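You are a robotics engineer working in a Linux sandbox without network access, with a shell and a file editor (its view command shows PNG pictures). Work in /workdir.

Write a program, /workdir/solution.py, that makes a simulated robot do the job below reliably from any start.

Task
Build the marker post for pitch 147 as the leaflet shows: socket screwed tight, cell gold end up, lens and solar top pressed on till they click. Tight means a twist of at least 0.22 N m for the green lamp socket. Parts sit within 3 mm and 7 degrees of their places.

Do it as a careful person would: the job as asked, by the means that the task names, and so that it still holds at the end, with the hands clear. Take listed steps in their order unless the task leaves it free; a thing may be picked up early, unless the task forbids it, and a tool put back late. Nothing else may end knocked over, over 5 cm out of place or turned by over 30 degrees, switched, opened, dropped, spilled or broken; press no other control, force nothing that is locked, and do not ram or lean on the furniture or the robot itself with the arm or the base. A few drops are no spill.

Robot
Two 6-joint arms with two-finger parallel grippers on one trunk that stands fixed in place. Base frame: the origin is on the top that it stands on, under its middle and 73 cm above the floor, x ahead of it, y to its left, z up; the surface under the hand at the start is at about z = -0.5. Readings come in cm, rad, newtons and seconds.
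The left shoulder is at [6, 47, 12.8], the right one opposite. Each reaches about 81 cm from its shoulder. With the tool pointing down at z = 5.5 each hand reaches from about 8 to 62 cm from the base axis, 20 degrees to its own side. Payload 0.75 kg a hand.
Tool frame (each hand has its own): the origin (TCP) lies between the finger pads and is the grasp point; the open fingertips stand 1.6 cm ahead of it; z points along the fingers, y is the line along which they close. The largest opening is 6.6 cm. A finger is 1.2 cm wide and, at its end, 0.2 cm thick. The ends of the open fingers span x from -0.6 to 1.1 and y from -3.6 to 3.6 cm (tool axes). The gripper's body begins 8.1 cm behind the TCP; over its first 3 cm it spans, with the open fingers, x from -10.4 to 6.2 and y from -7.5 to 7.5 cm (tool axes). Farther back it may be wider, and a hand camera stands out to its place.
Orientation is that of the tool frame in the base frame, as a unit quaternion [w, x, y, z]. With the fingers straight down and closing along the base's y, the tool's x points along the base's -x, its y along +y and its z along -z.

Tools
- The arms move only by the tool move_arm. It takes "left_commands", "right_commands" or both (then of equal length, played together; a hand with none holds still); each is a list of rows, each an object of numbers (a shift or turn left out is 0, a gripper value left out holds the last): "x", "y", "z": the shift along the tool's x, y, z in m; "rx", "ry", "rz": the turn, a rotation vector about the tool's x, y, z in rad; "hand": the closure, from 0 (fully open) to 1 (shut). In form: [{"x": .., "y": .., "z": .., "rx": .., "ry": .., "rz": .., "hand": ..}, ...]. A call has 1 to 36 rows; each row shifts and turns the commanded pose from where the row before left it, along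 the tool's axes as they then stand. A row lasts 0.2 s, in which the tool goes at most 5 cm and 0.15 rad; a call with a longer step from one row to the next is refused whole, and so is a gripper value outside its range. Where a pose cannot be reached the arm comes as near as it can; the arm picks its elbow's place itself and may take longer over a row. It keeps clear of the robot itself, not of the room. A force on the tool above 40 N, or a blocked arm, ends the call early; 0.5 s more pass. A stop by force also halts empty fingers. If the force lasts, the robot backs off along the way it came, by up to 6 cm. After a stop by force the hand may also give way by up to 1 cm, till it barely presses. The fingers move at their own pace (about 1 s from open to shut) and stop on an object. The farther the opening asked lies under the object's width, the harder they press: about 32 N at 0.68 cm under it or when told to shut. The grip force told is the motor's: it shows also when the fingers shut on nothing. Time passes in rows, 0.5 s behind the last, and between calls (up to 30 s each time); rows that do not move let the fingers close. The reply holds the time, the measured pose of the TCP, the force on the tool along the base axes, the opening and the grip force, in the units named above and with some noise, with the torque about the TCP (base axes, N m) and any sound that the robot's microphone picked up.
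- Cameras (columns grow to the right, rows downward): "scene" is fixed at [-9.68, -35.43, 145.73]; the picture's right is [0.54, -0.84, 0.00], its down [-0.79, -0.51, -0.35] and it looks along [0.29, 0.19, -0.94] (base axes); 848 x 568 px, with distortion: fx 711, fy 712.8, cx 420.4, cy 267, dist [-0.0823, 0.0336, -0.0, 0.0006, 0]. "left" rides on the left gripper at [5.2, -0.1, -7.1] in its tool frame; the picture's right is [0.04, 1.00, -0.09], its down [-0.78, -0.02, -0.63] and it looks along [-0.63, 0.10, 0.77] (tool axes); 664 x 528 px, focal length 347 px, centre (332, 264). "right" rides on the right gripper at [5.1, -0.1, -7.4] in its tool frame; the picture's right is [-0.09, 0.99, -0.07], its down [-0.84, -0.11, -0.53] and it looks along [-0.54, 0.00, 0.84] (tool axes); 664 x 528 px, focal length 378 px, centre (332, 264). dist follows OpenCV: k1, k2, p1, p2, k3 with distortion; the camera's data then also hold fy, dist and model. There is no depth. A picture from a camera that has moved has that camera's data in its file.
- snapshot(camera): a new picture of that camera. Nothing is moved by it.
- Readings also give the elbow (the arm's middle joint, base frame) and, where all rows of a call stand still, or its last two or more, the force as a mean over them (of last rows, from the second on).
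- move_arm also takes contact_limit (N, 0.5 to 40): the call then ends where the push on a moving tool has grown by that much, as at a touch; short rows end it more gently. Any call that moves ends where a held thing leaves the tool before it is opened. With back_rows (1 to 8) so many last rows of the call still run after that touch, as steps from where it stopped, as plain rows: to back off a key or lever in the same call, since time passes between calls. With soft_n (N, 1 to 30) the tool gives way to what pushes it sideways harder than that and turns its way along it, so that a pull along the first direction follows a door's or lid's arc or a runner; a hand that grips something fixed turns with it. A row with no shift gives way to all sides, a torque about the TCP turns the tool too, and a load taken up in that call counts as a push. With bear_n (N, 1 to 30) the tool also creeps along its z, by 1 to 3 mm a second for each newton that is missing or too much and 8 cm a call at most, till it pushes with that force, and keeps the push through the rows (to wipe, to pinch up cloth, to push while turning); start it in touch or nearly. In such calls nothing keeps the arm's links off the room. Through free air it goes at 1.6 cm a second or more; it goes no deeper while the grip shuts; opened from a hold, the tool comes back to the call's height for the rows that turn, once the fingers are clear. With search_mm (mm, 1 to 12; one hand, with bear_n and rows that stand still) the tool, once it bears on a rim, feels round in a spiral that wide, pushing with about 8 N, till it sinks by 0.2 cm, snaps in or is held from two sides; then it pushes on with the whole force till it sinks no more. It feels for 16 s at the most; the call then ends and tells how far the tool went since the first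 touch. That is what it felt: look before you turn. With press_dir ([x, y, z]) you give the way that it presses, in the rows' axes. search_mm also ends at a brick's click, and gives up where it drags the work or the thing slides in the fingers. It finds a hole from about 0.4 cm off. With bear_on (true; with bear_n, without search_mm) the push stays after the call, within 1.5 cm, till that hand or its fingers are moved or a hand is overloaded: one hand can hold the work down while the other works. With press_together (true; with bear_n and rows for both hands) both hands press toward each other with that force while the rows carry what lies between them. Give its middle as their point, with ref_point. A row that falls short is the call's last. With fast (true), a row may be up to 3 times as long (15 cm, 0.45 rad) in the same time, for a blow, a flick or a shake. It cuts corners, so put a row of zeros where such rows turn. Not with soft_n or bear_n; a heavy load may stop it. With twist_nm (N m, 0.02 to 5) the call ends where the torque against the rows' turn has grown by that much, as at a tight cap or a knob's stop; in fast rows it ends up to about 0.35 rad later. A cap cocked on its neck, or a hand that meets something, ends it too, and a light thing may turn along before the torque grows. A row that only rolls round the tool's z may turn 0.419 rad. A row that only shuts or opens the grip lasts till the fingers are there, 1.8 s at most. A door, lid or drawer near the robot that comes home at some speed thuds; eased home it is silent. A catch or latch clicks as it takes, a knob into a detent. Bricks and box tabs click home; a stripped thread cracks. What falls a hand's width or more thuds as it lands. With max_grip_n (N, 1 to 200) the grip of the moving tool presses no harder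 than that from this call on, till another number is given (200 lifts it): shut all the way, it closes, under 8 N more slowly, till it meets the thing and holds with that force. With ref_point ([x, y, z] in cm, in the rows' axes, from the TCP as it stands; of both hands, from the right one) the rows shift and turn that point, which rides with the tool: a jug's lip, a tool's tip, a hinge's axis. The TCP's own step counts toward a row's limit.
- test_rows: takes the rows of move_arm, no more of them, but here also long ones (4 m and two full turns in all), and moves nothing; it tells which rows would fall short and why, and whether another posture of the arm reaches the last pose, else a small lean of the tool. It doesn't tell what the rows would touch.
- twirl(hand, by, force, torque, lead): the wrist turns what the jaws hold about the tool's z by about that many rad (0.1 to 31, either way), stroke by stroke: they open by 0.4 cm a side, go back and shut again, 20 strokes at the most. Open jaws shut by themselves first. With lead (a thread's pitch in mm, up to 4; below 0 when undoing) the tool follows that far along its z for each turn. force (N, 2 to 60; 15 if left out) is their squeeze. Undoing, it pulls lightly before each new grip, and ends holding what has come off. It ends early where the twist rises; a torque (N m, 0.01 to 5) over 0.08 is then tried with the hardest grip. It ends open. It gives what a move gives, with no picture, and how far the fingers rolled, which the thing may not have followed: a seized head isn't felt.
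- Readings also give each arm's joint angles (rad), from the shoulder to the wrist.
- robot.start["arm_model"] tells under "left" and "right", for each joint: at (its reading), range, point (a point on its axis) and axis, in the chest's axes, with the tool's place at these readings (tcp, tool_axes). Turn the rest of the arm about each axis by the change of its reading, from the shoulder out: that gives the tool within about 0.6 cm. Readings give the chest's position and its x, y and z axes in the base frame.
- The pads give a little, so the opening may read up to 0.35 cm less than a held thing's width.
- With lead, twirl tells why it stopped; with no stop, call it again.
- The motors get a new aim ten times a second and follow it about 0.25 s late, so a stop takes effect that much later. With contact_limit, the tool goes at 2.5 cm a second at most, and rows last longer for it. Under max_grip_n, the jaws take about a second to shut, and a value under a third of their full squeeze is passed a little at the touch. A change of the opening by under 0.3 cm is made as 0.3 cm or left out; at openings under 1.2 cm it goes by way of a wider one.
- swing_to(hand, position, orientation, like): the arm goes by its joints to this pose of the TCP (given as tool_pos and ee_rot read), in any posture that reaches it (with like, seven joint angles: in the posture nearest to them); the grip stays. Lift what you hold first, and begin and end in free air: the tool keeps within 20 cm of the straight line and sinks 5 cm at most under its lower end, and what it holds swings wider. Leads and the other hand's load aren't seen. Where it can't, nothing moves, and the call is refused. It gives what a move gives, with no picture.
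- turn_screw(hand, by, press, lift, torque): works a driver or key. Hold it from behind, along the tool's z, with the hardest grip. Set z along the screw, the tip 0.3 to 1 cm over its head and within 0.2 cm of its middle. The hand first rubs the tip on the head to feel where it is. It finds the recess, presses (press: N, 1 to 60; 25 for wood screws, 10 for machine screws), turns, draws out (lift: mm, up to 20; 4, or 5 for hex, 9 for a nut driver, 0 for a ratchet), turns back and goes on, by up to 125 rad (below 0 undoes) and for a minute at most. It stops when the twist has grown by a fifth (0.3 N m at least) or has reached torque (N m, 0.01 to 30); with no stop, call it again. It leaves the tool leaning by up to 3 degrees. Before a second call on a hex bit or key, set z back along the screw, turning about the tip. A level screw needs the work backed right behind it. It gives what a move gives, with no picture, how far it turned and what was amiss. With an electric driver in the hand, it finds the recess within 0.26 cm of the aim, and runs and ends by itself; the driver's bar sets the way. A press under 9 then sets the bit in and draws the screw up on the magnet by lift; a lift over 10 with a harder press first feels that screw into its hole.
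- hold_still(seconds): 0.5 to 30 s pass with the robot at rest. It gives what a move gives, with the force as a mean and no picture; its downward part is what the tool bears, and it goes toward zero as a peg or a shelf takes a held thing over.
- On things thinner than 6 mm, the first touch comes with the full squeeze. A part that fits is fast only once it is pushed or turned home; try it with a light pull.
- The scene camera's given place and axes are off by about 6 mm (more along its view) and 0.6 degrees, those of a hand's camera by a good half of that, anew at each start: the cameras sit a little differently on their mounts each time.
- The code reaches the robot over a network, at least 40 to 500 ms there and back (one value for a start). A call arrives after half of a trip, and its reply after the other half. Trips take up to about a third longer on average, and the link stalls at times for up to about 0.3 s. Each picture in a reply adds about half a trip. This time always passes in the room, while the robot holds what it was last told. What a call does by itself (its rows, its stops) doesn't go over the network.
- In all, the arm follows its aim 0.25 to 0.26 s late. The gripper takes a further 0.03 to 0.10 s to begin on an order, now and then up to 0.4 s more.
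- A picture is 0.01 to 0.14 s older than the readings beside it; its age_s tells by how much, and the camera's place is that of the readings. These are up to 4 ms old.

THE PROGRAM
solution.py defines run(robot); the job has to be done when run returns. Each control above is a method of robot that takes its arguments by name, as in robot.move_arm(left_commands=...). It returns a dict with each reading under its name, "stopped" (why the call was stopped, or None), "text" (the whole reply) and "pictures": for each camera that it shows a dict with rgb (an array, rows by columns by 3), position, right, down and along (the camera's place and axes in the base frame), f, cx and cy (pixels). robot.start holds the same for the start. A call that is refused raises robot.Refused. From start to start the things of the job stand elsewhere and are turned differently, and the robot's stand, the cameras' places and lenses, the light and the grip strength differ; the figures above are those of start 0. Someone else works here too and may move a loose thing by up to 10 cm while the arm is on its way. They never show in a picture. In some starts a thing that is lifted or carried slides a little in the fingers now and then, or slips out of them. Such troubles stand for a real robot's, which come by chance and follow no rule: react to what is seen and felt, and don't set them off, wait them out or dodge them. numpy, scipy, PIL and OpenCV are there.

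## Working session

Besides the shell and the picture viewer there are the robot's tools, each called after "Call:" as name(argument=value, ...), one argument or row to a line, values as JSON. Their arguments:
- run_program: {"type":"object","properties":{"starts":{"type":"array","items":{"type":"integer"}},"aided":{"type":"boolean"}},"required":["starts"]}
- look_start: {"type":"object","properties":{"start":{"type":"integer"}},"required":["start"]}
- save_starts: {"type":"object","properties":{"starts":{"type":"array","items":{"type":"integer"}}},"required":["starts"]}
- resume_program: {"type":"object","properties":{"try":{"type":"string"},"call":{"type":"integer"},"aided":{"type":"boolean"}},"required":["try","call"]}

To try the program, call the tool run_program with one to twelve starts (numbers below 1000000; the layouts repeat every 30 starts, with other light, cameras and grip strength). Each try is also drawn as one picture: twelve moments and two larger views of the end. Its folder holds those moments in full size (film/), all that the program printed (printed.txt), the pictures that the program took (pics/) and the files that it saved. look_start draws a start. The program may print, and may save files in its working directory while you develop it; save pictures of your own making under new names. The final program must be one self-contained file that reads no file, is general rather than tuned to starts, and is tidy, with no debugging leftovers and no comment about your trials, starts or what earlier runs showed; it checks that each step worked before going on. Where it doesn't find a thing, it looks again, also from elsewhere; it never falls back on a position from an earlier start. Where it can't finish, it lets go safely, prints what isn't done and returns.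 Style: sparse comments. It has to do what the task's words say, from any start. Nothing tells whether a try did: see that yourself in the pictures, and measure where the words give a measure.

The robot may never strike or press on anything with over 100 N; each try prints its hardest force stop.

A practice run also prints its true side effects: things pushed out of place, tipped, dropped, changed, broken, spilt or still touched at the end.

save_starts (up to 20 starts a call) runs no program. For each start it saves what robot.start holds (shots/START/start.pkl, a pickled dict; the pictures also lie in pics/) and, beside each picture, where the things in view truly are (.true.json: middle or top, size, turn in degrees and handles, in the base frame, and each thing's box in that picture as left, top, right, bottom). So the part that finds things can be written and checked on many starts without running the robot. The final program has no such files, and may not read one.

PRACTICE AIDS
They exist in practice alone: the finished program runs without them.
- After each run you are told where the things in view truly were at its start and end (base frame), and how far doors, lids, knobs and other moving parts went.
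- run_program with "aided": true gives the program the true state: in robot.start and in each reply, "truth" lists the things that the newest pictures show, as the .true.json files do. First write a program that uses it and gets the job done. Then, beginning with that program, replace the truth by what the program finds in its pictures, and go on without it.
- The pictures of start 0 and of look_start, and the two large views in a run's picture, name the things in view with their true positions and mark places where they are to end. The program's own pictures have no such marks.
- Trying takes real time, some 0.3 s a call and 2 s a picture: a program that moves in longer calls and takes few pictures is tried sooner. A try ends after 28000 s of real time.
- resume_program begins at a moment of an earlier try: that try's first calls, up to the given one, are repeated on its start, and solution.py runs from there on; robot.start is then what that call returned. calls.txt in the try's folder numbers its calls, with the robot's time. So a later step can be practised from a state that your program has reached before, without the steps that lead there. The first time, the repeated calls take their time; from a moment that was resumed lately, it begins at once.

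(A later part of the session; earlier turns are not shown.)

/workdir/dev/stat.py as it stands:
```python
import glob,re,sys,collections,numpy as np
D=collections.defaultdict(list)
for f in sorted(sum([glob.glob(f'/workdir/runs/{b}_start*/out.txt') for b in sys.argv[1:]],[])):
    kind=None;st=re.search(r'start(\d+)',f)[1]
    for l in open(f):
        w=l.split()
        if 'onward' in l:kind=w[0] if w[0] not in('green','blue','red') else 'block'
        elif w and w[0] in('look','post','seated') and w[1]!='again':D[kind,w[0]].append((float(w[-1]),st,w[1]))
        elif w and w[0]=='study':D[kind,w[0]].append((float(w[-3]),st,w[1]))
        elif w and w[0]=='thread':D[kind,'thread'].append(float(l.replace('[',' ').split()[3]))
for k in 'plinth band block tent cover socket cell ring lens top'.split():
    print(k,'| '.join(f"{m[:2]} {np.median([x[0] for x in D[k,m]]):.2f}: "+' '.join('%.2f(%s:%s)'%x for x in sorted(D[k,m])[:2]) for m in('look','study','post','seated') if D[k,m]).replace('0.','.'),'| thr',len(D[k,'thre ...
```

```bash
cd /workdir && cat src/i_job.py
```

```text
# ---------------------------------------------------------------- building the post

TIGHT = .22
FEELERS = (0, 0), (0, 0), (-.1, 0), (.1, 0), (0, .08), (0, -.08), (-.2, 0), (.2, 0)


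def fit_post(bench, views, height):
    return fit(bench.post, views, bench.things, [.2, .2, .03, .001, .001, .03], bench.foot.pose @ shift(z=height))


def refit_post(bench, views, height):
    change, share = fit_post(bench, views, height)
    log("  post", bench.arms[0].robot.n, (apply(change @ bench.foot.pose, UP * height) - apply(bench.foot.pose, UP * height)) * 10, round(yaw_of(change) / DEG, 1), round(share, 2))
    if share < .2:
        log(views[-1], bench.post, bench.things) if views else 0
        bench.post_moved = True
        raise Trouble("the post is not where it was")
    move(bench.post, change)
    log(views[-1], bench.post + [views[0].arm.load] * bool(views[0].arm.load), bench.things)


class Placing:
    """Guides an arm's load onto the post."""

    def __init__(self, bench, arm, turn):
        self.bench, self.arm, self.part, self.turn = bench, arm, arm.load, turn
        self.seat, self.entry, self.clear = levels(bench, arm.load)
        guide = max(bench.post, key=lambda thing: bench.top_of([thing]))
        self.axis, self.lead = apply(inv(bench.foot.pose), guide.middle)[:2], np.zeros(2)

    def place(self, height):
        return self.bench.foot.pose @ shift(*self.axis, height) @ spin(Z, self.turn)

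    def tool(self, height):
        return self.place(height) @ inv(self.arm.hold)

    def miss(self, height):
        return untwist(inv(self.place(height)) @ self.arm.tool @ self.arm.hold)

    def look(self):
        view = self.arm.look()
        study(self.arm, view)
        refit_post(self.bench, [view], self.entry)

    def align(self, height, slack):
        for _ in range(15):
            miss = self.miss(height)
            if abs(miss[:2]).max() < slack and abs(miss[Z]) < .1 + 2 * slack and norm(miss[3:]) < .012:
                break
            self.arm.line(self.tool(height), learn=.2)
        self.lead = np.zeros(2)

    def lower(self, height, step=.3):
        """Moves toward the height, leading sideways by what earlier steps were off. Tells how far above it stayed."""
        self.arm.line(self.place(height) @ shift(*self.lead) @ inv(self.arm.hold), step, learn=0)
        miss = self.miss(height)
        log("   lower", self.arm.robot.n, round(height - self.entry, 1), miss * [10, 10, 10, 57, 57, 57], self.arm.force)
        self.lead = np.clip(self.lead - .7 * miss[:2] - .04 * (miss[Z] > .3) * np.tanh(miss[:2] / .02), -.5, .5)
        return miss[Z]

    def approach(self):
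        arm = self.arm
        travel(self.bench, arm, arm.solve(self.tool(self.clear + 3.3)))
        if self.part.square:
            arm.line(nudged(self.tool(self.clear + 2.3), 4.2))
            self.look()
            arm.line(self.tool(self.clear + 2.3))
        else:
            arm.line(self.tool(self.clear + 1.5))
            self.look()
        self.align(self.clear + .6, .15)

    def thread(self):
        depth = min(.6, self.entry - self.seat + .1)
        axis, ahead = self.axis, forward(inv(self.bench.foot.pose) @ self.arm.tool)
        for along, across in FEELERS:
            self.axis = axis + (along * ahead + across * np.cross(UP, ahead))[:2]
            self.arm.line(self.tool(self.entry + .55), .5)
            self.look()
            self.align(self.entry + .3, .04 if self.part.square else .06)
            for _ in range(7):
                if self.lower(self.entry - depth, .2) < .25:
                    break
            study(self.arm, self.arm.look())
            miss = self.miss(self.entry)
            log("   thread", miss * [10, 10, 10, 57, 57, 57])
            if miss[Z] < -.55 * depth:
                self.axis = axis
                return
        raise Trouble(f"the {self.part.kind} does not go on")

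    def slide(self):
        step = 2.5 if self.part.square else .6
        for height in np.linspace(self.entry - .6, self.seat, int((self.entry - self.seat) / step) + 2)[1:]:
            for _ in range(4):
                if self.lower(height, .5) < (.2 if height == self.seat else .5):
                    break
            if self.miss(height)[Z] > 1.8:
                raise Trouble(f"the {self.part.kind} sticks on the way down")


def place(bench, arm, turn):
    job = Placing(bench, arm, turn)
    part = job.part
    job.approach()
    job.thread()
    job.slide()
    release(arm)
    arm.grip(OPEN)
    part.pose, part.fitted = bench.foot.pose @ shift(z=job.seat), True
    view = arm.look()
    change, share = fit([part], [view], bench.things, [.1, .1, .3, .01, .01, .02])
    log("  seated", arm.robot.n, (apply(change, part.middle) - part.middle) * 10, round(lean_of(change) / DEG, 1), round(share, 2))
    log(view, bench.post, bench.things)
    if not arm.snapped and (share < .28 or norm(apply(change, part.middle) - part.middle) > .3):
        bench.forget(part)
    arm.line(nudged(arm.tool, -6, 3))


def stroke_for(bench, socket):
    """The arm, tilt and headings of the longest clockwise stroke on the socket."""
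    circle, options = np.arange(360, -360, -3) * DEG, []
    for arm, tilt in itertools.product(bench.arms, (-35 * DEG, -42 * DEG, -48 * DEG)):
        tools = np.array([grasp_pose(socket, heading, tilt) for heading in circle])
        ways = np.stack([np.roll(tools, 1, 0), tools, nudged(tools, up=.5)], 1)
        free = Space(bench, arm, [socket]).ease(ways, arm.hand_balls(OPEN, False)) > .25
        options += [(arm, tilt, circle[list(run)])
                    for good, run in itertools.groupby(range(len(circle)), free.__getitem__) if good]
    if not options:
        raise Trouble("no hand can turn the socket")
    return max(options, key=lambda option: len(option[2]))


def socket_gap(bench, socket, view):
    """How far the socket still stands above the cover."""
    cover, shares = bench.top_of([thing for thing in bench.post[1:] if thing.square]), {}
    for gap in np.arange(0, 1, .12):
        socket.pose = bench.foot.pose @ shift(z=cover + gap)
        change, share = fit_post(bench, [view], cover)
        shares[gap] = share - .2 * norm(apply(change, socket.middle) - socket.middle)
    gap = max(shares, key=shares.get)
    socket.pose = bench.foot.pose @ shift(z=cover + gap)
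    refit_post(bench, [view], cover)
    log("  gap", round(gap, 2), np.array(list(shares.values())))
    return gap


def tighten(bench, socket):
    """Turns the socket stroke by stroke till the twist is well over what the turning hand reads when it is empty."""
    arm, tilt, stroke = stroke_for(bench, socket)
    middle, last = len(stroke) // 2, len(stroke) - 1
    log(" stroke", arm.side, tilt / DEG, len(stroke) * 3)

    def tool(i):
        return grasp_pose(socket, stroke[i], tilt)

    def swing(start, end):
        arm.trace([tool(i) for i in np.linspace(start, end, abs(end - start) + 1, dtype=int)])

    bench.take_turn(arm)
    travel(bench, arm, arm.solve(nudged(tool(middle), -5, 3)))
    socket_gap(bench, socket, arm.look())
    arm.line(tool(middle))
    swing(middle, 0)
    marks, idle = np.linspace(0, last, 11, dtype=int), []
    for start, end in zip(marks, marks[1:]):
        swing(start, end)
        idle.append(arm.torque[Z])
    log("  idle", np.array(idle))
    idle = np.maximum(np.polyval(np.polyfit(marks[1:], idle, 1), np.arange(len(stroke))), 0)
    i, tight = last, False
    for _ in range(800 // len(stroke)):
        swing(i, 0)
        socket_gap(bench, socket, arm.look())
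        arm.settle(tool(0), (.1, .1, .2))
        arm.grip(2 * socket.radius + .4)
        arm.grip(0)
        i, twists = 0, [0]
        while i < last and not tight:
            i = min(i + (1 if twists[-1] > .1 else 3), last)
            arm.line(nudged(tool(i), up=-.15), learn=0)
            twists.append(arm.torque[Z] - idle[i])
            tight = min(twists[-2:]) > 1.7 * TIGHT or min(twists[-8:]) > 1.2 * TIGHT
        log("  twists", arm.robot.n, arm.width, np.array(twists))
        arm.grip(OPEN)
        if tight:
            break
    swing(i, middle)
    gap = socket_gap(bench, socket, arm.look())
    arm.line(nudged(tool(middle), -5, 3))
    if not tight or min(gap, socket_gap(bench, socket, arm.look())) > .3:
        raise Trouble("the socket is not screwed home")


def press(bench, part):
    """Presses on the lens's rim or the top's middle with the fingertips till it snaps."""
    width = part.radius + part.shape[0].hole - .18 if part.kind == "lens" else 1.5
    options = []
    for arm, tilt in itertools.product(bench.arms, np.arange(-60, 1, 10) * DEG):
        tools = (shift(*apply(part.pose, UP * part.height)) @ attitude(np.arange(0, 360, 15) * DEG, tilt)
                 @ shift(-.75, 0, -1.6))
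        ease = Space(bench, arm, [part]).ease(np.stack([nudged(tools, up=up) for up in (-3, 0, 3.5)], 1),
                                              arm.hand_balls(width, False))
        options.append((ease.max() + tilt, arm, tools[ease.argmax()]))
    _, arm, tool = max(options, key=lambda option: option[0])
    log(" press", arm.side, _, lean_of(tool) / DEG)
    bench.take_turn(arm)
    travel(bench, arm, arm.solve(nudged(tool, up=3.5)))
    refit_post(bench, [arm.look()], bench.top_of([part]))
    tool[:3, 3] += apply(part.pose, UP * part.height) - apply(tool, [.75, 0, 1.6])
    arm.grip(width)
    arm.settle(nudged(tool, up=.6), (.06, .06, .2))
    lead, idle = np.zeros(2), arm.force
    for push in np.arange(0, 70, 2.):
        q = arm.solve(shift(*lead) @ tool)
        arm.send([q + SAG * gravity(q, push)])
        miss = apply(arm.tool, PINCH) - apply(tool, PINCH)
        log("   push", arm.robot.n, push, miss * 10, arm.force, arm.width)
        lead = np.clip(lead - .6 * miss[:2], -.8, .8)
        if arm.snapped or miss[Z] < -.6 or norm(arm.force - idle) > 38:
            break
    arm.line(nudged(tool, up=3.5))
    arm.grip(OPEN)
    if not arm.snapped:
        bench.forget(part)
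        raise Trouble(f"the {part.kind} did not click")
    view = arm.look()
    refit_post(bench, [view], bench.top_of([part]))
    change, share = fit([part], [view], bench.things, [.05, .05, .002, 1e-4, 1e-4, 1e-4], reaches=(7, 5, 3, 2))
    log("  clicked", change[:3, 3] * 10, round(share, 2))
    if share > .25 and norm(change[:3, 3]) < .25:
        move([part], change)


def recover(bench):
    """Frees the hands: a load is set down, empty fingers back away."""
    for arm in bench.arms:
        part = arm.load
        arm.rest()
        if part and abs(arm.width - 2 * part.radius) > .6:
            part.pose, arm.load = arm.tool @ arm.hold, None
            bench.forget(part)
        if arm.load:
            there = apply(inv(bench.foot.pose) @ arm.tool, arm.hold[:3, 3])
            rise = (bench.top_of(bench.post) + 3 if norm(there[:2]) < 6 else 7) - there[Z]
            with suppress(Trouble):
                arm.line(nudged(arm.tool, up=max(rise, 0)), .5)
            set_down(bench, arm)
        elif Space(bench, arm).clearance(arm.q, arm.hand_balls(OPEN)) < 2.5:
            with suppress(Trouble):
                arm.grip(min(arm.width + 1.5, OPEN))
                arm.line(nudged(arm.tool, -1, 4))
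        arm.grip(OPEN)


def seek_on_post(bench, kind):
    """Adds a part of that kind if it is seen in its seat, or caught higher up on the post."""
    probe = Thing(kind, EYE, bench.foot.scale)
    seat, entry, clear = levels(bench, probe)
    views = bench.look_at(apply(bench.foot.pose, UP * (seat + clear) / 2), 4, (20, 36), (15, 55))
    refit_post(bench, views, seat)
    found = []
    for height in np.arange(seat, clear + .5, .5):
        for yaw in range(0, 90, 15) if probe.square and height > entry - .5 else [0]:
            part = Thing(kind, bench.foot.pose @ shift(z=height) @ spin(Z, yaw * DEG), probe.scale)
            part.fitted = True
            change, share = fit([part], views, bench.things, [.2, .2, .3, .1, .1, .1], reaches=(8, 5, 3, 2, 2))
            move([part], change)
            rise = (inv(bench.foot.pose) @ part.pose)[Z, 3] - seat
            if rise > -.4:
                found.append((share * (np.sqrt(colour_match(part, views, 1)) if part.square else 1), rise, part))
    share, rise, part = max(found, key=lambda entry: entry[0], default=(0, 0, None))
    log("  on post", kind, round(share, 2), round(rise, 2), part and round(lean_of(part.pose) / DEG, 1))
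    log(views[-1], [part] * bool(part), bench.things)
    if share > (.22 if kind == "lens" else .3):
        part.fitted = rise < .35 and lean_of(part.pose) < 6 * DEG
        if part.fitted:
            part.pose = bench.foot.pose @ shift(z=seat)
        bench.things.append(part)


def fetch(bench, kind):
    """A loose part of that kind; if none is known, it is sought where one was last and then everywhere."""
    done, last = bench.post, bench.last_seen
    for attempt in range(6):
        for part in bench.things:
            if part.kind == kind and part not in done:
                return part
        if attempt == 0 and last is not None and norm((last - bench.foot.middle)[:2]) < 6 or attempt == 3:
            seek_on_post(bench, kind)
        elif attempt == 1 and last is not None:
            bench.seek(kind, bench.look_at((*last[:2], 0), 6, (26, 44), (45, 85)), shift(*last[:2]), (24, 24))
        elif attempt in (2, 4):
            bench.seek(kind, bench.sweep((28, 48)), *WORK_AREA)
    raise Missing(f"the {kind} was not found")


def bring(bench, part):
    """One handling of a part: onto the post if it can be, else to a better place."""
    ease, arm, tool = onward_grasp(bench, part, part)
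    log(part.kind, bench.arms[0].robot.n, part.middle, part.tipped, "onward", round(ease, 2), arm and arm.side)
    if ease < max(.1 - .06 * part.relays, -.1):
        ease, arm, tool = max(grasps(bench, part, (-25, -10, -40, 5, 20, 32, 42), part), key=lambda option: option[0])
    log(" grasp", round(ease, 2), arm.side, round(tilt_of(inv(tool) @ part.pose) / DEG))
    if ease < -1:
        raise Missing(f"the {part.kind} is out of reach")
    pick(bench, arm, part, tool)
    ease, turn = best_turn(bench, arm, part, arm.hold)
    if ease > -.1 and not quarter_turns(arm.hold) and (part.square or tilt_of(arm.hold) < -15 * DEG):
        place(bench, arm, turn)
    else:
        set_down(bench, arm)


def add(bench, kind):
    part = None
    for arm in bench.arms:
        arm.snapped = False
    for _ in range(14):
        try:
            recover(bench)
            if bench.post_moved:
                bench.find_post_again()
            if part not in bench.post:
                part = fetch(bench, kind)
            if not part.fitted:
                bring(bench, part)
            if part.fitted:
                if kind == "socket":
                    tighten(bench, part)
                elif kind in ("lens", "top") and not any(arm.snapped for arm in bench.arms):
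                    press(bench, part)
                return
        except Missing:
            raise
        except Trouble as trouble:
            print(f"Trying again: {trouble}.")
    raise Trouble(f"the {kind} could not be fitted")


def run(robot):
    bench = Bench(robot)
    steps = list(KINDS)
    try:
        bench.survey()
        steps = ["plinth", "band", *bench.order, "band", "tent", "cover", "socket", "cell", "ring", "lens", "top"]
        while steps:
            add(bench, steps[0])
            del steps[0]
        print("The marker post is built.")
    except (Trouble, robot.Refused) as trouble:
        print(f"Not done: {', '.join(steps)} ({trouble}).")
    for _ in range(3):
        with suppress(Trouble, robot.Refused):
            recover(bench)
            break
    for arm in bench.arms:
        with suppress(Trouble, robot.Refused):
            park(bench, arm)
```

```bash
cd /workdir && python3 dev/stat.py 021; for r in runs/021_*; do echo == $r; grep -E "twists|idle|gap|clicked|stroke" $r/out.txt | cut -c1-260 | tail -9; done
```

```text
plinth lo .61: .50(3:139) .53(1:131)| st .62: .54(10:152) .56(11:163)| po .58: .51(11:163) .53(8:164)| se .66: .53(10:181) .54(1:215) | thr 13 / 10
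band lo .67: .08(2:297) .55(0:195)| st .57: .42(1:239) .48(24:252)| po .55: .43(27:432) .44(0:455)| se .66: .51(3:566) .56(8:449) | thr 20 / 20
block lo .68: .10(0:238) .10(7:427)| st .59: .49(1:412) .51(1:417)| po .56: .38(10:406) .41(8:370)| se .64: .00(10:383) .47(7:330) | thr 31 / 30
tent lo .78: .48(11:541) .55(11:538)| st .62: .50(11:573) .54(11:558)| po .56: .46(24:511) .47(3:594)| se .63: .52(3:619) .55(10:497) | thr 10 / 10
cover lo .62: .53(27:515) .56(0:548)| st .54: .47(8:521) .49(27:529)| po .52: .39(10:525) .44(8:526)| se .55: .47(24:575) .49(0:582) | thr 10 / 10
socket lo .46: .34(8:559) .38(8:562)| st .63: .47(8:584) .51(8:581)| po .45: .33(8:643) .36(10:686)| se .55: .44(8:591) .50(2:769) | thr 10 / 10
cell lo .52: .41(10:895) .42(7:997)| st .59: .40(1:986) .44(24:957)| po .41: .34(27:848) .35(8:908)| se .44: .39(10:979) .40(27:866) | thr 10 / 10
ring lo .47: .29(8:931) .37(24:976)| st .64: .45(11:993) .51(11:996)| po .39: .33(2:1156) .35(3:1131)| se .54: .46(27:913) .50(3:1150) | thr 10 / 10
lens lo .53: .38(2:1187) .39(11:1067)| st .42: .36(1:1067) .36(1:1072)| po .35: .22(10:1060) .25(11:1091)| se .43: .40(2:1223) .41(3:1196) | thr 10 / 10
top lo .49: .40(11:1137) .43(24:1096)| st .55: .42(24:1111) .43(24:1106)| po .39: .22(24:1172) .24(24:1141)| se .53: .47(2:1296) .49(24:1187) | thr 14 / 10
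== runs/021_start0
  twists 818 4.34 [ 0.    0.    0.03  0.03 -0.01 -0.01  0.02  0.02  0.06  0.05  0.01  0.01 -0.01  0.   -0.03  0.    0.07  0.06  0.04  0.07  0.05  0.02  0.06  0.07  0.04  0.04  0.06]
  gap 0.12 [0.33 0.45 0.35 0.29 0.29 0.26 0.3  0.27 0.27]
  twists 854 4.3 [ 0.    0.03 -0.02  0.02 -0.01  0.04  0.07  0.03  0.04  0.02  0.04 -0.    0.02  0.01  0.    0.03  0.04  0.05  0.08  0.04  0.06  0.05  0.07  0.06  0.11  0.09  0.14  0.18  0.18]
  gap 0.0 [0.49 0.47 0.28 0.31 0.28 0.27 0.24 0.32 0.27]
  twists 869 4.3 [0.   0.3  0.36 0.5  0.43]
  gap 0.0 [0.34 0.32 0.24 0.21 0.2  0.2  0.22 0.2  0.19]
  gap 0.0 [0.41 0.32 0.28 0.29 0.28 0.3  0.27 0.28 0.26]
  clicked [-0.01  0.12  0.  ] 0.53
  clicked [-0.06 -0.05 -0.  ] 0.72
== runs/021_start1
  twists 891 4.77 [ 0.   -0.03  0.05  0.02 -0.    0.01  0.05  0.02 -0.02 -0.04 -0.02  0.04  0.02  0.01 -0.    0.08  0.06  0.04]
  gap 0.12 [0.35 0.44 0.32 0.3  0.21 0.22 0.27 0.25 0.24]
  twists 915 4.77 [ 0.    0.03  0.07  0.04  0.04  0.04  0.01 -0.03 -0.   -0.04  0.01 -0.    0.05  0.02  0.03  0.03  0.07  0.03]
  gap 0.0 [0.45 0.31 0.3  0.31 0.2  0.23 0.25 0.25 0.25]
  twists 941 4.74 [ 0.    0.03  0.04  0.02  0.02  0.02 -0.    0.03  0.02  0.01  0.02  0.1   0.19  0.17  0.15  0.31  0.32  0.44  0.53]
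  gap 0.0 [0.51 0.25 0.25 0.27 0.3  0.27 0.31 0.29 0.25]
  gap 0.0 [0.48 0.35 0.3  0.31 0.31 0.3  0.3  0.3  0.26]
  clicked [-0.13  0.01 -0.  ] 0.38
  clicked [-0. -0. -0.] 0.65
== runs/021_start10
  twists 823 4.48 [ 0.    0.04  0.    0.02  0.05 -0.    0.04  0.05 -0.01  0.04 -0.03 -0.03  0.    0.    0.   -0.01  0.03  0.03  0.04  0.04  0.07  0.03  0.03  0.03  0.06  0.04]
  gap 0.0 [0.39 0.36 0.26 0.26 0.23 0.24 0.26 0.22 0.23]
  twists 864 4.52 [ 0.    0.    0.06  0.01  0.06  0.02  0.01  0.02  0.04  0.03  0.04 -0.03 -0.02 -0.01  0.02 -0.02  0.03  0.02  0.01  0.03  0.05  0.06  0.08  0.13  0.12  0.14  0.17  0.22  0.27]
  gap 0.0 [0.37 0.23 0.24 0.23 0.22 0.22 0.2  0.19 0.2 ]
  twists 877 4.46 [0.   0.47 0.59]
  gap 0.0 [0.4  0.38 0.27 0.27 0.28 0.26 0.31 0.27 0.24]
  gap 0.0 [0.46 0.38 0.35 0.37 0.37 0.36 0.37 0.36 0.34]
  clicked [-0.1  -0.03 -0.  ] 0.39
  clicked [-0.01 -0.   -0.  ] 0.62
== runs/021_start11
  twists 859 4.96 [ 0.    0.05  0.05  0.02  0.05  0.02  0.07  0.02  0.03 -0.    0.01 -0.    0.   -0.02  0.03  0.03  0.05  0.06  0.03  0.06  0.05  0.1   0.07  0.04  0.11  0.05]
  gap 0.12 [0.31 0.49 0.4  0.27 0.26 0.25 0.24 0.3  0.24]
  twists 892 4.88 [ 0.    0.   -0.04 -0.02  0.03  0.05  0.04  0.04  0.03 -0.   -0.01  0.01 -0.02  0.    0.01  0.01  0.02  0.01 -0.01  0.05  0.07  0.09  0.06  0.05  0.07  0.04]
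  gap 0.0 [0.5  0.44 0.27 0.27 0.25 0.24 0.25 0.23 0.25]
  twists 917 4.94 [ 0.   -0.02  0.04  0.09  0.06  0.12  0.12  0.14  0.16  0.17  0.21  0.25  0.3   0.34  0.39  0.49]
  gap 0.0 [0.41 0.33 0.26 0.22 0.24 0.18 0.22 0.23 0.24]
  gap 0.0 [0.44 0.34 0.2  0.33 0.34 0.32 0.34 0.32 0.32]
  clicked [ 0.01 -0.07 -0.  ] 0.48
  clicked [-0. -0. -0.] 0.61
== runs/021_start2
  twists 1028 4.58 [ 0.    0.03 -0.01  0.04  0.02  0.02  0.04  0.04  0.02  0.02  0.01  0.05 -0.    0.03  0.01  0.02  0.04  0.07  0.07]
  gap 0.0 [0.43 0.38 0.28 0.25 0.23 0.21 0.22 0.23 0.21]
  twists 1053 4.56 [ 0.    0.04  0.06  0.03  0.06  0.06  0.02  0.04  0.03 -0.02  0.02  0.03  0.04  0.03  0.07  0.04  0.03  0.07  0.09]
  gap 0.0 [0.47 0.37 0.23 0.23 0.22 0.21 0.22 0.21 0.2 ]
  twists 1072 4.51 [0.   0.19 0.24 0.33 0.4  0.46]
  gap 0.0 [0.44 0.33 0.23 0.26 0.24 0.24 0.24 0.24 0.23]
  gap 0.0 [0.49 0.37 0.36 0.36 0.35 0.33 0.34 0.36 0.33]
  clicked [ 0.09 -0.01  0.  ] 0.44
  clicked [-0.01  0.01 -0.  ] 0.74
== runs/021_start24
  twists 858 4.93 [ 0.    0.06  0.11  0.12  0.07  0.05  0.1   0.09  0.    0.04 -0.02 -0.02  0.04  0.04  0.01  0.04  0.05  0.03  0.07  0.05]
  gap 0.12 [0.34 0.35 0.3  0.24 0.24 0.22 0.22 0.24 0.22]
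  twists 882 4.86 [0.   0.08 0.09 0.07 0.07 0.02 0.08 0.02 0.01 0.   0.05 0.02 0.05 0.07 0.05 0.09 0.09 0.12]
  gap 0.0 [0.42 0.38 0.28 0.22 0.2  0.22 0.27 0.23 0.21]
  twists 917 4.86 [0.   0.11 0.17 0.16 0.21 0.18 0.21 0.21 0.22 0.26 0.25 0.25 0.28 0.29 0.28 0.28 0.32 0.34 0.31 0.34]
  gap 0.0 [0.45 0.36 0.3  0.28 0.29 0.22 0.3  0.29 0.31]
  gap 0.0 [0.46 0.36 0.38 0.33 0.35 0.32 0.33 0.31 0.3 ]
  clicked [-0.04  0.06 -0.  ] 0.39
  clicked [ 0. -0. -0.] 0.62
== runs/021_start27
  twists 746 4.33 [ 0.    0.06  0.07  0.03  0.05  0.05  0.09  0.07  0.01  0.04  0.05  0.04 -0.02 -0.02  0.03  0.03  0.03  0.07  0.03  0.01  0.03  0.06  0.06  0.06  0.05  0.05 -0.01]
  gap 0.12 [0.33 0.45 0.37 0.28 0.29 0.3  0.31 0.25 0.29]
  twists 783 4.3 [ 0.    0.03  0.02  0.06  0.05  0.08  0.03  0.05  0.04  0.02  0.02  0.02  0.03  0.01 -0.01  0.05  0.03  0.01  0.    0.07  0.03  0.03  0.02  0.08  0.04  0.05  0.  ]
  gap 0.0 [0.45 0.39 0.3  0.28 0.28 0.29 0.3  0.28 0.28]
  twists 816 4.39 [ 0.    0.05  0.02  0.04  0.06  0.03  0.05  0.08  0.04  0.06  0.03  0.04  0.04 -0.01  0.08  0.06  0.09  0.11  0.19  0.19  0.23  0.29  0.37  0.41  0.47]
  gap 0.0 [0.36 0.33 0.28 0.3  0.28 0.29 0.28 0.28 0.27]
  gap 0.0 [0.43 0.39 0.36 0.36 0.35 0.37 0.35 0.35 0.35]
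  clicked [ 0.07 -0.04 -0.  ] 0.48
  clicked [-0.04 -0.03 -0.  ] 0.76
== runs/021_start3
  twists 980 4.41 [ 0.    0.03  0.07  0.07  0.06  0.04  0.03  0.02  0.04 -0.01  0.05  0.04  0.03  0.06  0.04  0.07  0.05  0.02  0.05  0.01]
  gap 0.12 [0.25 0.42 0.4  0.24 0.19 0.19 0.21 0.2  0.2 ]
  twists 1010 4.35 [ 0.    0.07  0.11  0.08  0.06  0.06  0.06  0.06  0.06  0.   -0.01  0.03  0.03  0.01  0.05  0.01  0.03  0.01  0.05  0.05  0.02]
  gap 0.0 [0.43 0.41 0.24 0.22 0.17 0.16 0.2  0.19 0.17]
  twists 1044 4.44 [0.   0.05 0.07 0.09 0.08 0.1  0.09 0.11 0.11 0.11 0.11 0.16 0.13 0.21 0.19 0.27 0.36 0.41 0.49]
  gap 0.0 [0.51 0.34 0.33 0.29 0.31 0.29 0.27 0.27 0.24]
  gap 0.0 [0.48 0.3  0.35 0.34 0.33 0.32 0.32 0.34 0.29]
  clicked [ 0.06 -0.   -0.  ] 0.43
  clicked [ 0.  0. -0.] 0.69
== runs/021_start7
  twists 914 4.35 [ 0.   -0.    0.06  0.04  0.06  0.06  0.07  0.04  0.04  0.04  0.02  0.01  0.05 -0.    0.03  0.04  0.02  0.08  0.08  0.03  0.06  0.04  0.06  0.08  0.07  0.07  0.07  0.1 ]
  gap 0.12 [0.37 0.52 0.41 0.31 0.33 0.32 0.3  0.29 0.3 ]
  twists 950 4.32 [0.   0.04 0.05 0.05 0.03 0.01 0.08 0.04 0.02 0.04 0.02 0.04 0.02 0.05 0.01 0.01 0.05 0.05 0.05 0.06 0.04 0.08 0.07 0.06 0.04 0.04 0.06 0.05]
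  gap 0.0 [0.5  0.45 0.33 0.33 0.31 0.33 0.31 0.3  0.28]
  twists 979 4.35 [ 0.   -0.    0.06  0.05  0.03  0.03  0.06  0.04  0.02  0.06  0.02  0.01  0.07  0.05  0.09  0.17  0.17  0.25  0.34  0.36  0.5   0.57]
  gap 0.0 [0.43 0.32 0.31 0.32 0.31 0.28 0.28 0.28 0.26]
  gap 0.0 [0.46 0.37 0.38 0.37 0.37 0.36 0.36 0.37 0.35]
  clicked [-0.1 -0.1 -0. ] 0.53
  clicked [-0.02 -0.02 -0.  ] 0.76
== runs/021_start8
  twists 816 4.71 [ 0.    0.02  0.01  0.08  0.01  0.03  0.01  0.07  0.01  0.02 -0.05 -0.04 -0.02  0.02  0.04  0.02  0.04  0.06  0.06  0.08  0.03  0.06]
  gap 0.12 [0.33 0.43 0.35 0.21 0.24 0.23 0.2  0.27 0.26]
  twists 844 4.71 [ 0.    0.05  0.03  0.1   0.07  0.03  0.06  0.06  0.06  0.01 -0.03 -0.03 -0.01  0.02  0.03  0.02  0.03  0.01  0.01  0.05  0.07  0.05]
  gap 0.12 [0.45 0.45 0.24 0.26 0.24 0.23 0.3  0.29 0.27]
  twists 871 4.71 [ 0.    0.06  0.01  0.02  0.05  0.05  0.06  0.02  0.06  0.   -0.02 -0.06  0.06  0.08  0.16  0.18  0.26  0.27  0.36  0.41  0.51]
  gap 0.0 [0.39 0.39 0.17 0.16 0.21 0.26 0.26 0.25 0.21]
  gap 0.0 [0.38 0.33 0.18 0.23 0.2  0.22 0.25 0.2  0.2 ]
  clicked [-0.02 -0.1   0.  ] 0.43
  clicked [-0. -0. -0.] 0.7
```

```bash
cd /workdir && cat src/a_geom.py src/b_arm.py
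```

```text
"""Builds the marker post in the order that its leaflet shows. Lengths are in cm, poses are 4 x 4 matrices."""
import itertools
from collections import namedtuple
from contextlib import suppress
from functools import lru_cache

import cv2
import numpy as np
from numpy.linalg import inv, norm
from scipy.optimize import least_squares
from scipy.spatial.transform import Rotation

X, Y, Z = range(3)
UP = np.array([0., 0., 1.])
DEG = np.pi / 180
EYE = np.eye(4)
rng = np.random.default_rng(0)


class Trouble(Exception):
    """A step did not work."""


class Missing(Trouble):
    """A part cannot be had, so trying again will not help."""


# ---------------------------------------------------------------- geometry

def frame(axes, origin):
    pose = np.eye(4)
    pose[:3, :3], pose[:3, 3] = axes, origin
    return pose


def shift(x=0., y=0., z=0.):
    return frame(EYE[:3, :3], (x, y, z))


def spin(axis, angle):
    i, j = (axis + 1) % 3, (axis + 2) % 3
    pose = np.zeros(np.shape(angle) + (4, 4))
    pose[..., axis, axis] = pose[..., 3, 3] = 1
    pose[..., i, i] = pose[..., j, j] = np.cos(angle)
    pose[..., j, i] = np.sin(angle)
    pose[..., i, j] = -pose[..., j, i]
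    return pose


def twist(v):
    return frame(cv2.Rodrigues(np.array(v[3:], float))[0], v[:3])


def untwist(pose):
    return np.r_[pose[:3, 3], Rotation.from_matrix(pose[:3, :3]).as_rotvec()]


def apply(pose, points):
    return np.asarray(points) @ pose[:3, :3].T + pose[:3, 3]


def apply_each(poses, points):
    return points @ poses[..., :3, :3].swapaxes(-1, -2) + poses[..., None, :3, 3]


def unit(v):
    return v / np.maximum(norm(v, axis=-1, keepdims=True), 1e-9)


def yaw_of(pose):
    return np.arctan2(pose[1, 0], pose[0, 0])


def lean_of(pose):
    return np.arccos(np.clip(pose[2, 2], -1, 1))


def wrap(angle, period=2 * np.pi):
    return (angle + period / 2) % period - period / 2


def between(a, b, step=1.):
    """Poses on the straight way from a to b, without a."""
    v = untwist(inv(a) @ b)
    n = int(max(norm(v[:3]), 20 * norm(v[3:])) / step) + 1
    return np.array([a @ twist(v * i / n) for i in range(1, n + 1)])


Box = namedtuple("Box", "pose half radius")


def distance(boxes, points):
    """Signed distance from each point to the nearest box; a box's upright edges are rounded by its radius."""
    flat = points.reshape(-1, 3)
    nearest = np.full(len(flat), 99.)
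    for box in boxes:
        d = abs((flat - box.pose[:3, 3]) @ box.pose[:3, :3]) - box.half
        out = np.maximum(d, 0)
        side = np.hypot(out[:, X], out[:, Y]) + np.minimum(np.maximum(d[:, X], d[:, Y]), 0) - box.radius
        gap = np.hypot(np.maximum(side, 0), out[:, Z]) + np.minimum(np.maximum(side, d[:, Z]), 0)
        nearest = np.minimum(nearest, gap)
    return nearest.reshape(points.shape[:-1])


# ---------------------------------------------------------------- the parts

Solid = namedtuple("Solid", "square r z0 z1 hole bevel")


def sleeve(r, height):
    return Solid(True, r, 0, height, 1.04, .13),


SHAPES = {
    "foot": (Solid(True, 7.95, 0, 3.5, 0, .4), Solid(True, .975, 3.5, 21.4, 0, .05),
             Solid(False, .48, 21.4, 22.8, 0, .08)),
    "plinth": sleeve(2.8, 1.8), "band": sleeve(2.56, 1.2), "cover": sleeve(2.8, 1),
    "green": sleeve(2.4, 3.2), "blue": sleeve(2.4, 3.2), "red": sleeve(2.4, 3.2), "tent": sleeve(2.4, 3.2),
    "socket": (Solid(False, 2.31, 0, 2.2, 0, .01), Solid(False, .52, 0, 0, 0, 0),
               Solid(False, 2.05, 2.2, 3.02, 1.06, .01)),
    "cell": (Solid(False, .877, 0, 4.06, 0, .02), Solid(False, .877, 4.06, 4.75, 0, .02),
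             Solid(False, .33, 4.75, 4.92, 0, 0)),
    "ring": (Solid(False, 1.49, 0, 1.58, .93, .04),),
    "lens": (Solid(False, 2.415, 0, 5.11, 2.195, 0),),
    "top": (Solid(False, 2.76, .55, 1.76, 0, .22), Solid(False, 1.9, 0, .55, 0, .05),
            *(Solid(False, r, 1.8, 1.8, 0, 0) for r in (2.33, 1.63, .85))),
}


class Thing:
    """A part or the foot. Its frame has the origin in the middle of its underside and z along its axis."""

    def __init__(self, kind, pose, scale):
        self.kind, self.pose, self.scale = kind, pose, scale
        self.fitted, self.relays = False, 0

    @property
    def shape(self):
        return [Solid(s.square, *(self.scale * v for v in s[1:])) for s in SHAPES[self.kind]]

    @property
    def square(self):
        return SHAPES[self.kind][0].square

    @property
    def radius(self):
        return self.shape[0].r

    @property
    def height(self):
        return self.shape[-1].z1

    @property
    def tipped(self):
        """Quarter turns by which it is from upright."""
        return round(lean_of(self.pose) / (90 * DEG))

    @property
    def middle(self):
        return apply(self.pose, UP * self.height / 2)

    def boxes(self):
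        solids = self.shape if self.kind == "foot" else [Solid(self.square, self.radius, 0, self.height, 0, 0)]
        return [Box(self.pose @ shift(z=(s.z0 + s.z1) / 2), (s.r * s.square, s.r * s.square, (s.z1 - s.z0) / 2),
                    s.r * (not s.square)) for s in solids]


# ---------------------------------------------------------------- the arms

LOW = np.array([-3.054, -1.815, .035, -3.054, .1, -3.054])
HIGH = np.array([3.054, 1.22, 3.106, 3.054, 2.199, 3.054])
ELBOW, WRIST, HAND = shift(5.955, 0, 30), shift(z=30), shift(z=19.97)
MASSES = (.8, (4, 0, 21, 1)), (.75, (0, 0, 18, 1)), (.8, (-1.8, 0, -10.5, 1))
SAG = np.array([0, 2.1, 2.6, 17, 8, 0]) / 1000
PLAY = .0015
OPEN = 6.6
PINCH = np.array([.3, 0, 1.3])

# Balls (x, y, z, radius) that cover the links.
UPPER_BALLS = np.array([(0, 0, z, 4.5) for z in (12, 18, 24, 30)])
FORE_BALLS = np.array([(0, 0, z, 4.5) for z in (0, 6, 12, 18, 24, 30)])
HAND_BALLS = np.array([(-.5, 0, -16, 3.8), (-1.7, 0, -11.8, 3), (-5.5, 0, -12, 1.6)]
                      + [(0, y, -8.8, 2.3) for y in (-6, -3, 0, 3, 6)]
                      + [(x, y, z, 1.5) for x, z in ((-9.6, -11), (-7.8, -11.9)) for y in (-1, 1)])
FINGER_BALLS = np.array([(.3, .1, 1.1, .55), (.3, .5, 0, .85), (.3, 1, -1.6, 1.3),
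                         (1.6, 1.4, -4, 1.5), (-1.2, 1.4, -4, 1.5), (0, 1.6, -6.2, 2.2)])


def chain(q):
    """Frames of upper arm, forearm and tool, seen from the shoulder."""
    a = np.moveaxis(q, -1, 0)
    upper = spin(Z, a[0]) @ spin(Y, a[1])
    fore = upper @ ELBOW @ spin(Y, a[2])
    return upper, fore, fore @ WRIST @ spin(Z, a[3]) @ spin(Y, a[4]) @ spin(Z, a[5]) @ HAND


def unchain(tool):
    """Joint angles for a tool frame; the elbow is straight where it is too far away."""
    w = tool[..., :3, 3] - HAND[Z, 3] * tool[..., :3, Z]
    upper, kink, fore = norm(ELBOW[:3, 3]), np.arctan2(ELBOW[X, 3], ELBOW[Z, 3]), WRIST[Z, 3]
    bend = np.arccos(np.clip(((w * w).sum(-1) - upper ** 2 - fore ** 2) / (2 * upper * fore), -1, 1))
    waist = np.arctan2(w[..., Y], w[..., X])
    pitch = (np.arctan2(norm(w[..., :2], axis=-1), w[..., Z])
             - np.arctan2(fore * np.sin(bend), upper + fore * np.cos(bend)))
    m = spin(Y, -pitch - bend) @ spin(Z, -waist) @ tool
    return np.stack([waist, pitch - kink, bend + kink, np.arctan2(m[..., Y, Z], m[..., X, Z]),
                     np.arccos(np.clip(m[..., Z, Z], -1, 1)), np.arctan2(m[..., Z, Y], -m[..., Z, X])], -1)


def gravity(q, push=0.):
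    """Joint torques that carry the arm's weight while the fingertips push down with so many newtons."""
    links = chain(q[..., None, :] + 1e-5 * np.eye(7, 6))
    energy = sum(.0981 * mass * (link @ centre)[..., Z] for link, (mass, centre) in zip(links, MASSES))
    energy -= push / 100 * (links[2] @ np.r_[PINCH, 1])[..., Z]
    return (energy[..., :6] - energy[..., 6:]) / 1e-5


def leeway(q):
    """How far the joints are from their limits, the elbow from being straight and the wrist from the waist's axis."""
    pitch, bend = q[..., 1], q[..., 2]
    wrist = ELBOW[Z, 3] * np.sin(pitch) + ELBOW[X, 3] * np.cos(pitch) + WRIST[Z, 3] * np.sin(pitch + bend)
    return np.minimum(np.minimum(q - LOW, HIGH - q).min(-1), np.minimum((bend - .4) / 2, (wrist - 3) / 25))


def attitude(heading, tilt):
    """The tool pointing down, leaning by tilt so that the fingers point to the camera's side, which is heading."""
    return spin(Z, heading) @ spin(Y, np.pi - tilt) @ spin(Z, np.pi)


class Arm:
    def __init__(self, robot, side):
        self.robot, self.side = robot, side
        self.outward = 1 if side == "left" else -1
        self.shoulder = shift(6, 47 * self.outward, 12.81)
        self.errors = np.zeros(12)
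        self.load = self.hold = None
        self.snapped, self.barred = False, []
        self.read(robot.start)
        self.aim = self.q + SAG * gravity(self.q)
        self.friction, self.sense = np.array([0, .0021, .002, 0, 0, 0]), np.zeros(6)
        self.mount = self.told_mount = inv(self.told) @ camera_frame(robot.start["pictures"][side])

    def read(self, reply):
        axes = Rotation.from_quat(reply[self.side + "_ee_rot"], scalar_first=True).as_matrix()
        self.told = frame(axes, reply[self.side + "_tool_pos"])
        self.q = unchain(inv(self.shoulder) @ self.told)
        self.width = reply[self.side + "_grip_width"]
        self.force = np.array(reply[self.side + "_ft_force"])
        self.torque = np.array(reply[self.side + "_ft_torque"])
        self.snapped |= any("heard" in line and "snap" in line for line in reply["text"].splitlines())
        self.reply = reply

    def links(self, q, errors=None):
        """True link frames at the joint readings q; errors are those of the shoulder's frame and of the readings."""
        errors = self.errors if errors is None else errors
        base = self.shoulder @ twist(errors[:6])
        return [base @ link for link in chain(q + errors[6:])]

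    def solve(self, tool):
        return unchain(inv(self.shoulder @ twist(self.errors[:6])) @ tool) - self.errors[6:]

    @property
    def tool(self):
        return self.links(self.q)[2]

    def hand_balls(self, width, fingers=True):
        finger = FINGER_BALLS[0 if fingers else 3:] + [0, width / 2, 0, 0]
        return np.vstack([HAND_BALLS, np.r_[self.mount[:3, 3] - .3 * self.mount[:3, Z], .9],
                          finger, finger * [1, -1, 1, 1]])

    def balls(self, q, hand):
        sets = UPPER_BALLS, FORE_BALLS, hand
        centres = [apply_each(link, balls[:, :3]) for link, balls in zip(self.links(q), sets)]
        return np.concatenate(centres, -2), np.concatenate(sets)[:, 3]

    def rows(self, path):
        poses = chain(np.vstack([self.aim, path]))[2]
        rows = []
        for a, b in zip(poses, poses[1:]):
            for c in between(a, b, 2.9):
                rows.append(dict(zip(("x", "y", "z", "rx", "ry", "rz"),
                                     (untwist(inv(a) @ c) / [100, 100, 100, 1, 1, 1]).tolist())))
                a = c
        return rows

    def send(self, path, closure=None):
        """Plays joint aims as rows; a call that ends early or falls short is trouble."""
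        rows = self.rows(path)
        if closure is not None:
            rows[0]["hand"] = float(closure)
        for i in range(0, len(rows), 36):
            reply = self.robot.move_arm(**{self.side + "_commands": rows[i:i + 36]})
            self.read(reply)
            if reply["stopped"] or "out of reach" in reply["text"]:
                self.aim = self.q
                if "left the tool" not in reply["text"]:
                    self.barred.append(self.q)
                raise Trouble(f"the {self.side} arm stopped: {reply['stopped'] or 'out of reach'}")
        self.aim = path[-1]

    def follow(self, path, learn=.25):
        """Tracks joint readings, leading each joint by its dead band and learning from where it comes to rest."""
        path = np.asarray(path)
        weight = gravity(path)
        sense = np.tanh(np.diff(np.vstack([self.q, path]), axis=0) / .002)
        self.send(path + SAG * weight + (PLAY + self.friction * abs(weight)) * sense)
        short = np.clip(path[-1] - self.q, -.02, .02)
        self.aim = self.aim - learn * short
        turned = (self.friction > 0) & (self.sense * sense[-1] < -.5)
        self.friction[turned] = np.clip(self.friction + learn * short * sense[-1] / (abs(weight[-1]) + 3),
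                                        .0005, .006)[turned]
        self.sense = sense[-1]

    def trace(self, tools, learn=.25):
        path = self.solve(np.array(tools))
        jump = abs(np.diff(np.vstack([self.q, path]), axis=0)).max()
        if leeway(path).min() < min(.015, leeway(self.q) - .01) or jump > 1:
            raise Trouble(f"the {self.side} arm cannot go that way")
        self.follow(path, learn)

    def line(self, goal, step=1., learn=.25):
        self.trace(between(self.tool, goal, step), learn)

    def settle(self, goal, slack=(.1, .1, .1), turn=.012, tries=12):
        """Corrects until the pinch point is where the goal has it; slack is along the base's axes."""
        for _ in range(tries):
            miss = apply(self.tool, PINCH) - apply(goal, PINCH)
            if (abs(miss) < slack).all() and norm(untwist(inv(goal) @ self.tool)[3:]) < turn:
                return True
            self.line(goal, learn=.2)
        return False

    def grip(self, width):
        self.send([self.aim] * 3, closure=np.clip(1 - width / OPEN, 0, 1))

    def rest(self, seconds=.5):
        self.read(self.robot.hold_still(seconds=seconds))

    def look(self):
        self.rest()
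        return View(self, self.robot.snapshot(camera=self.side)["pictures"][self.side])
```

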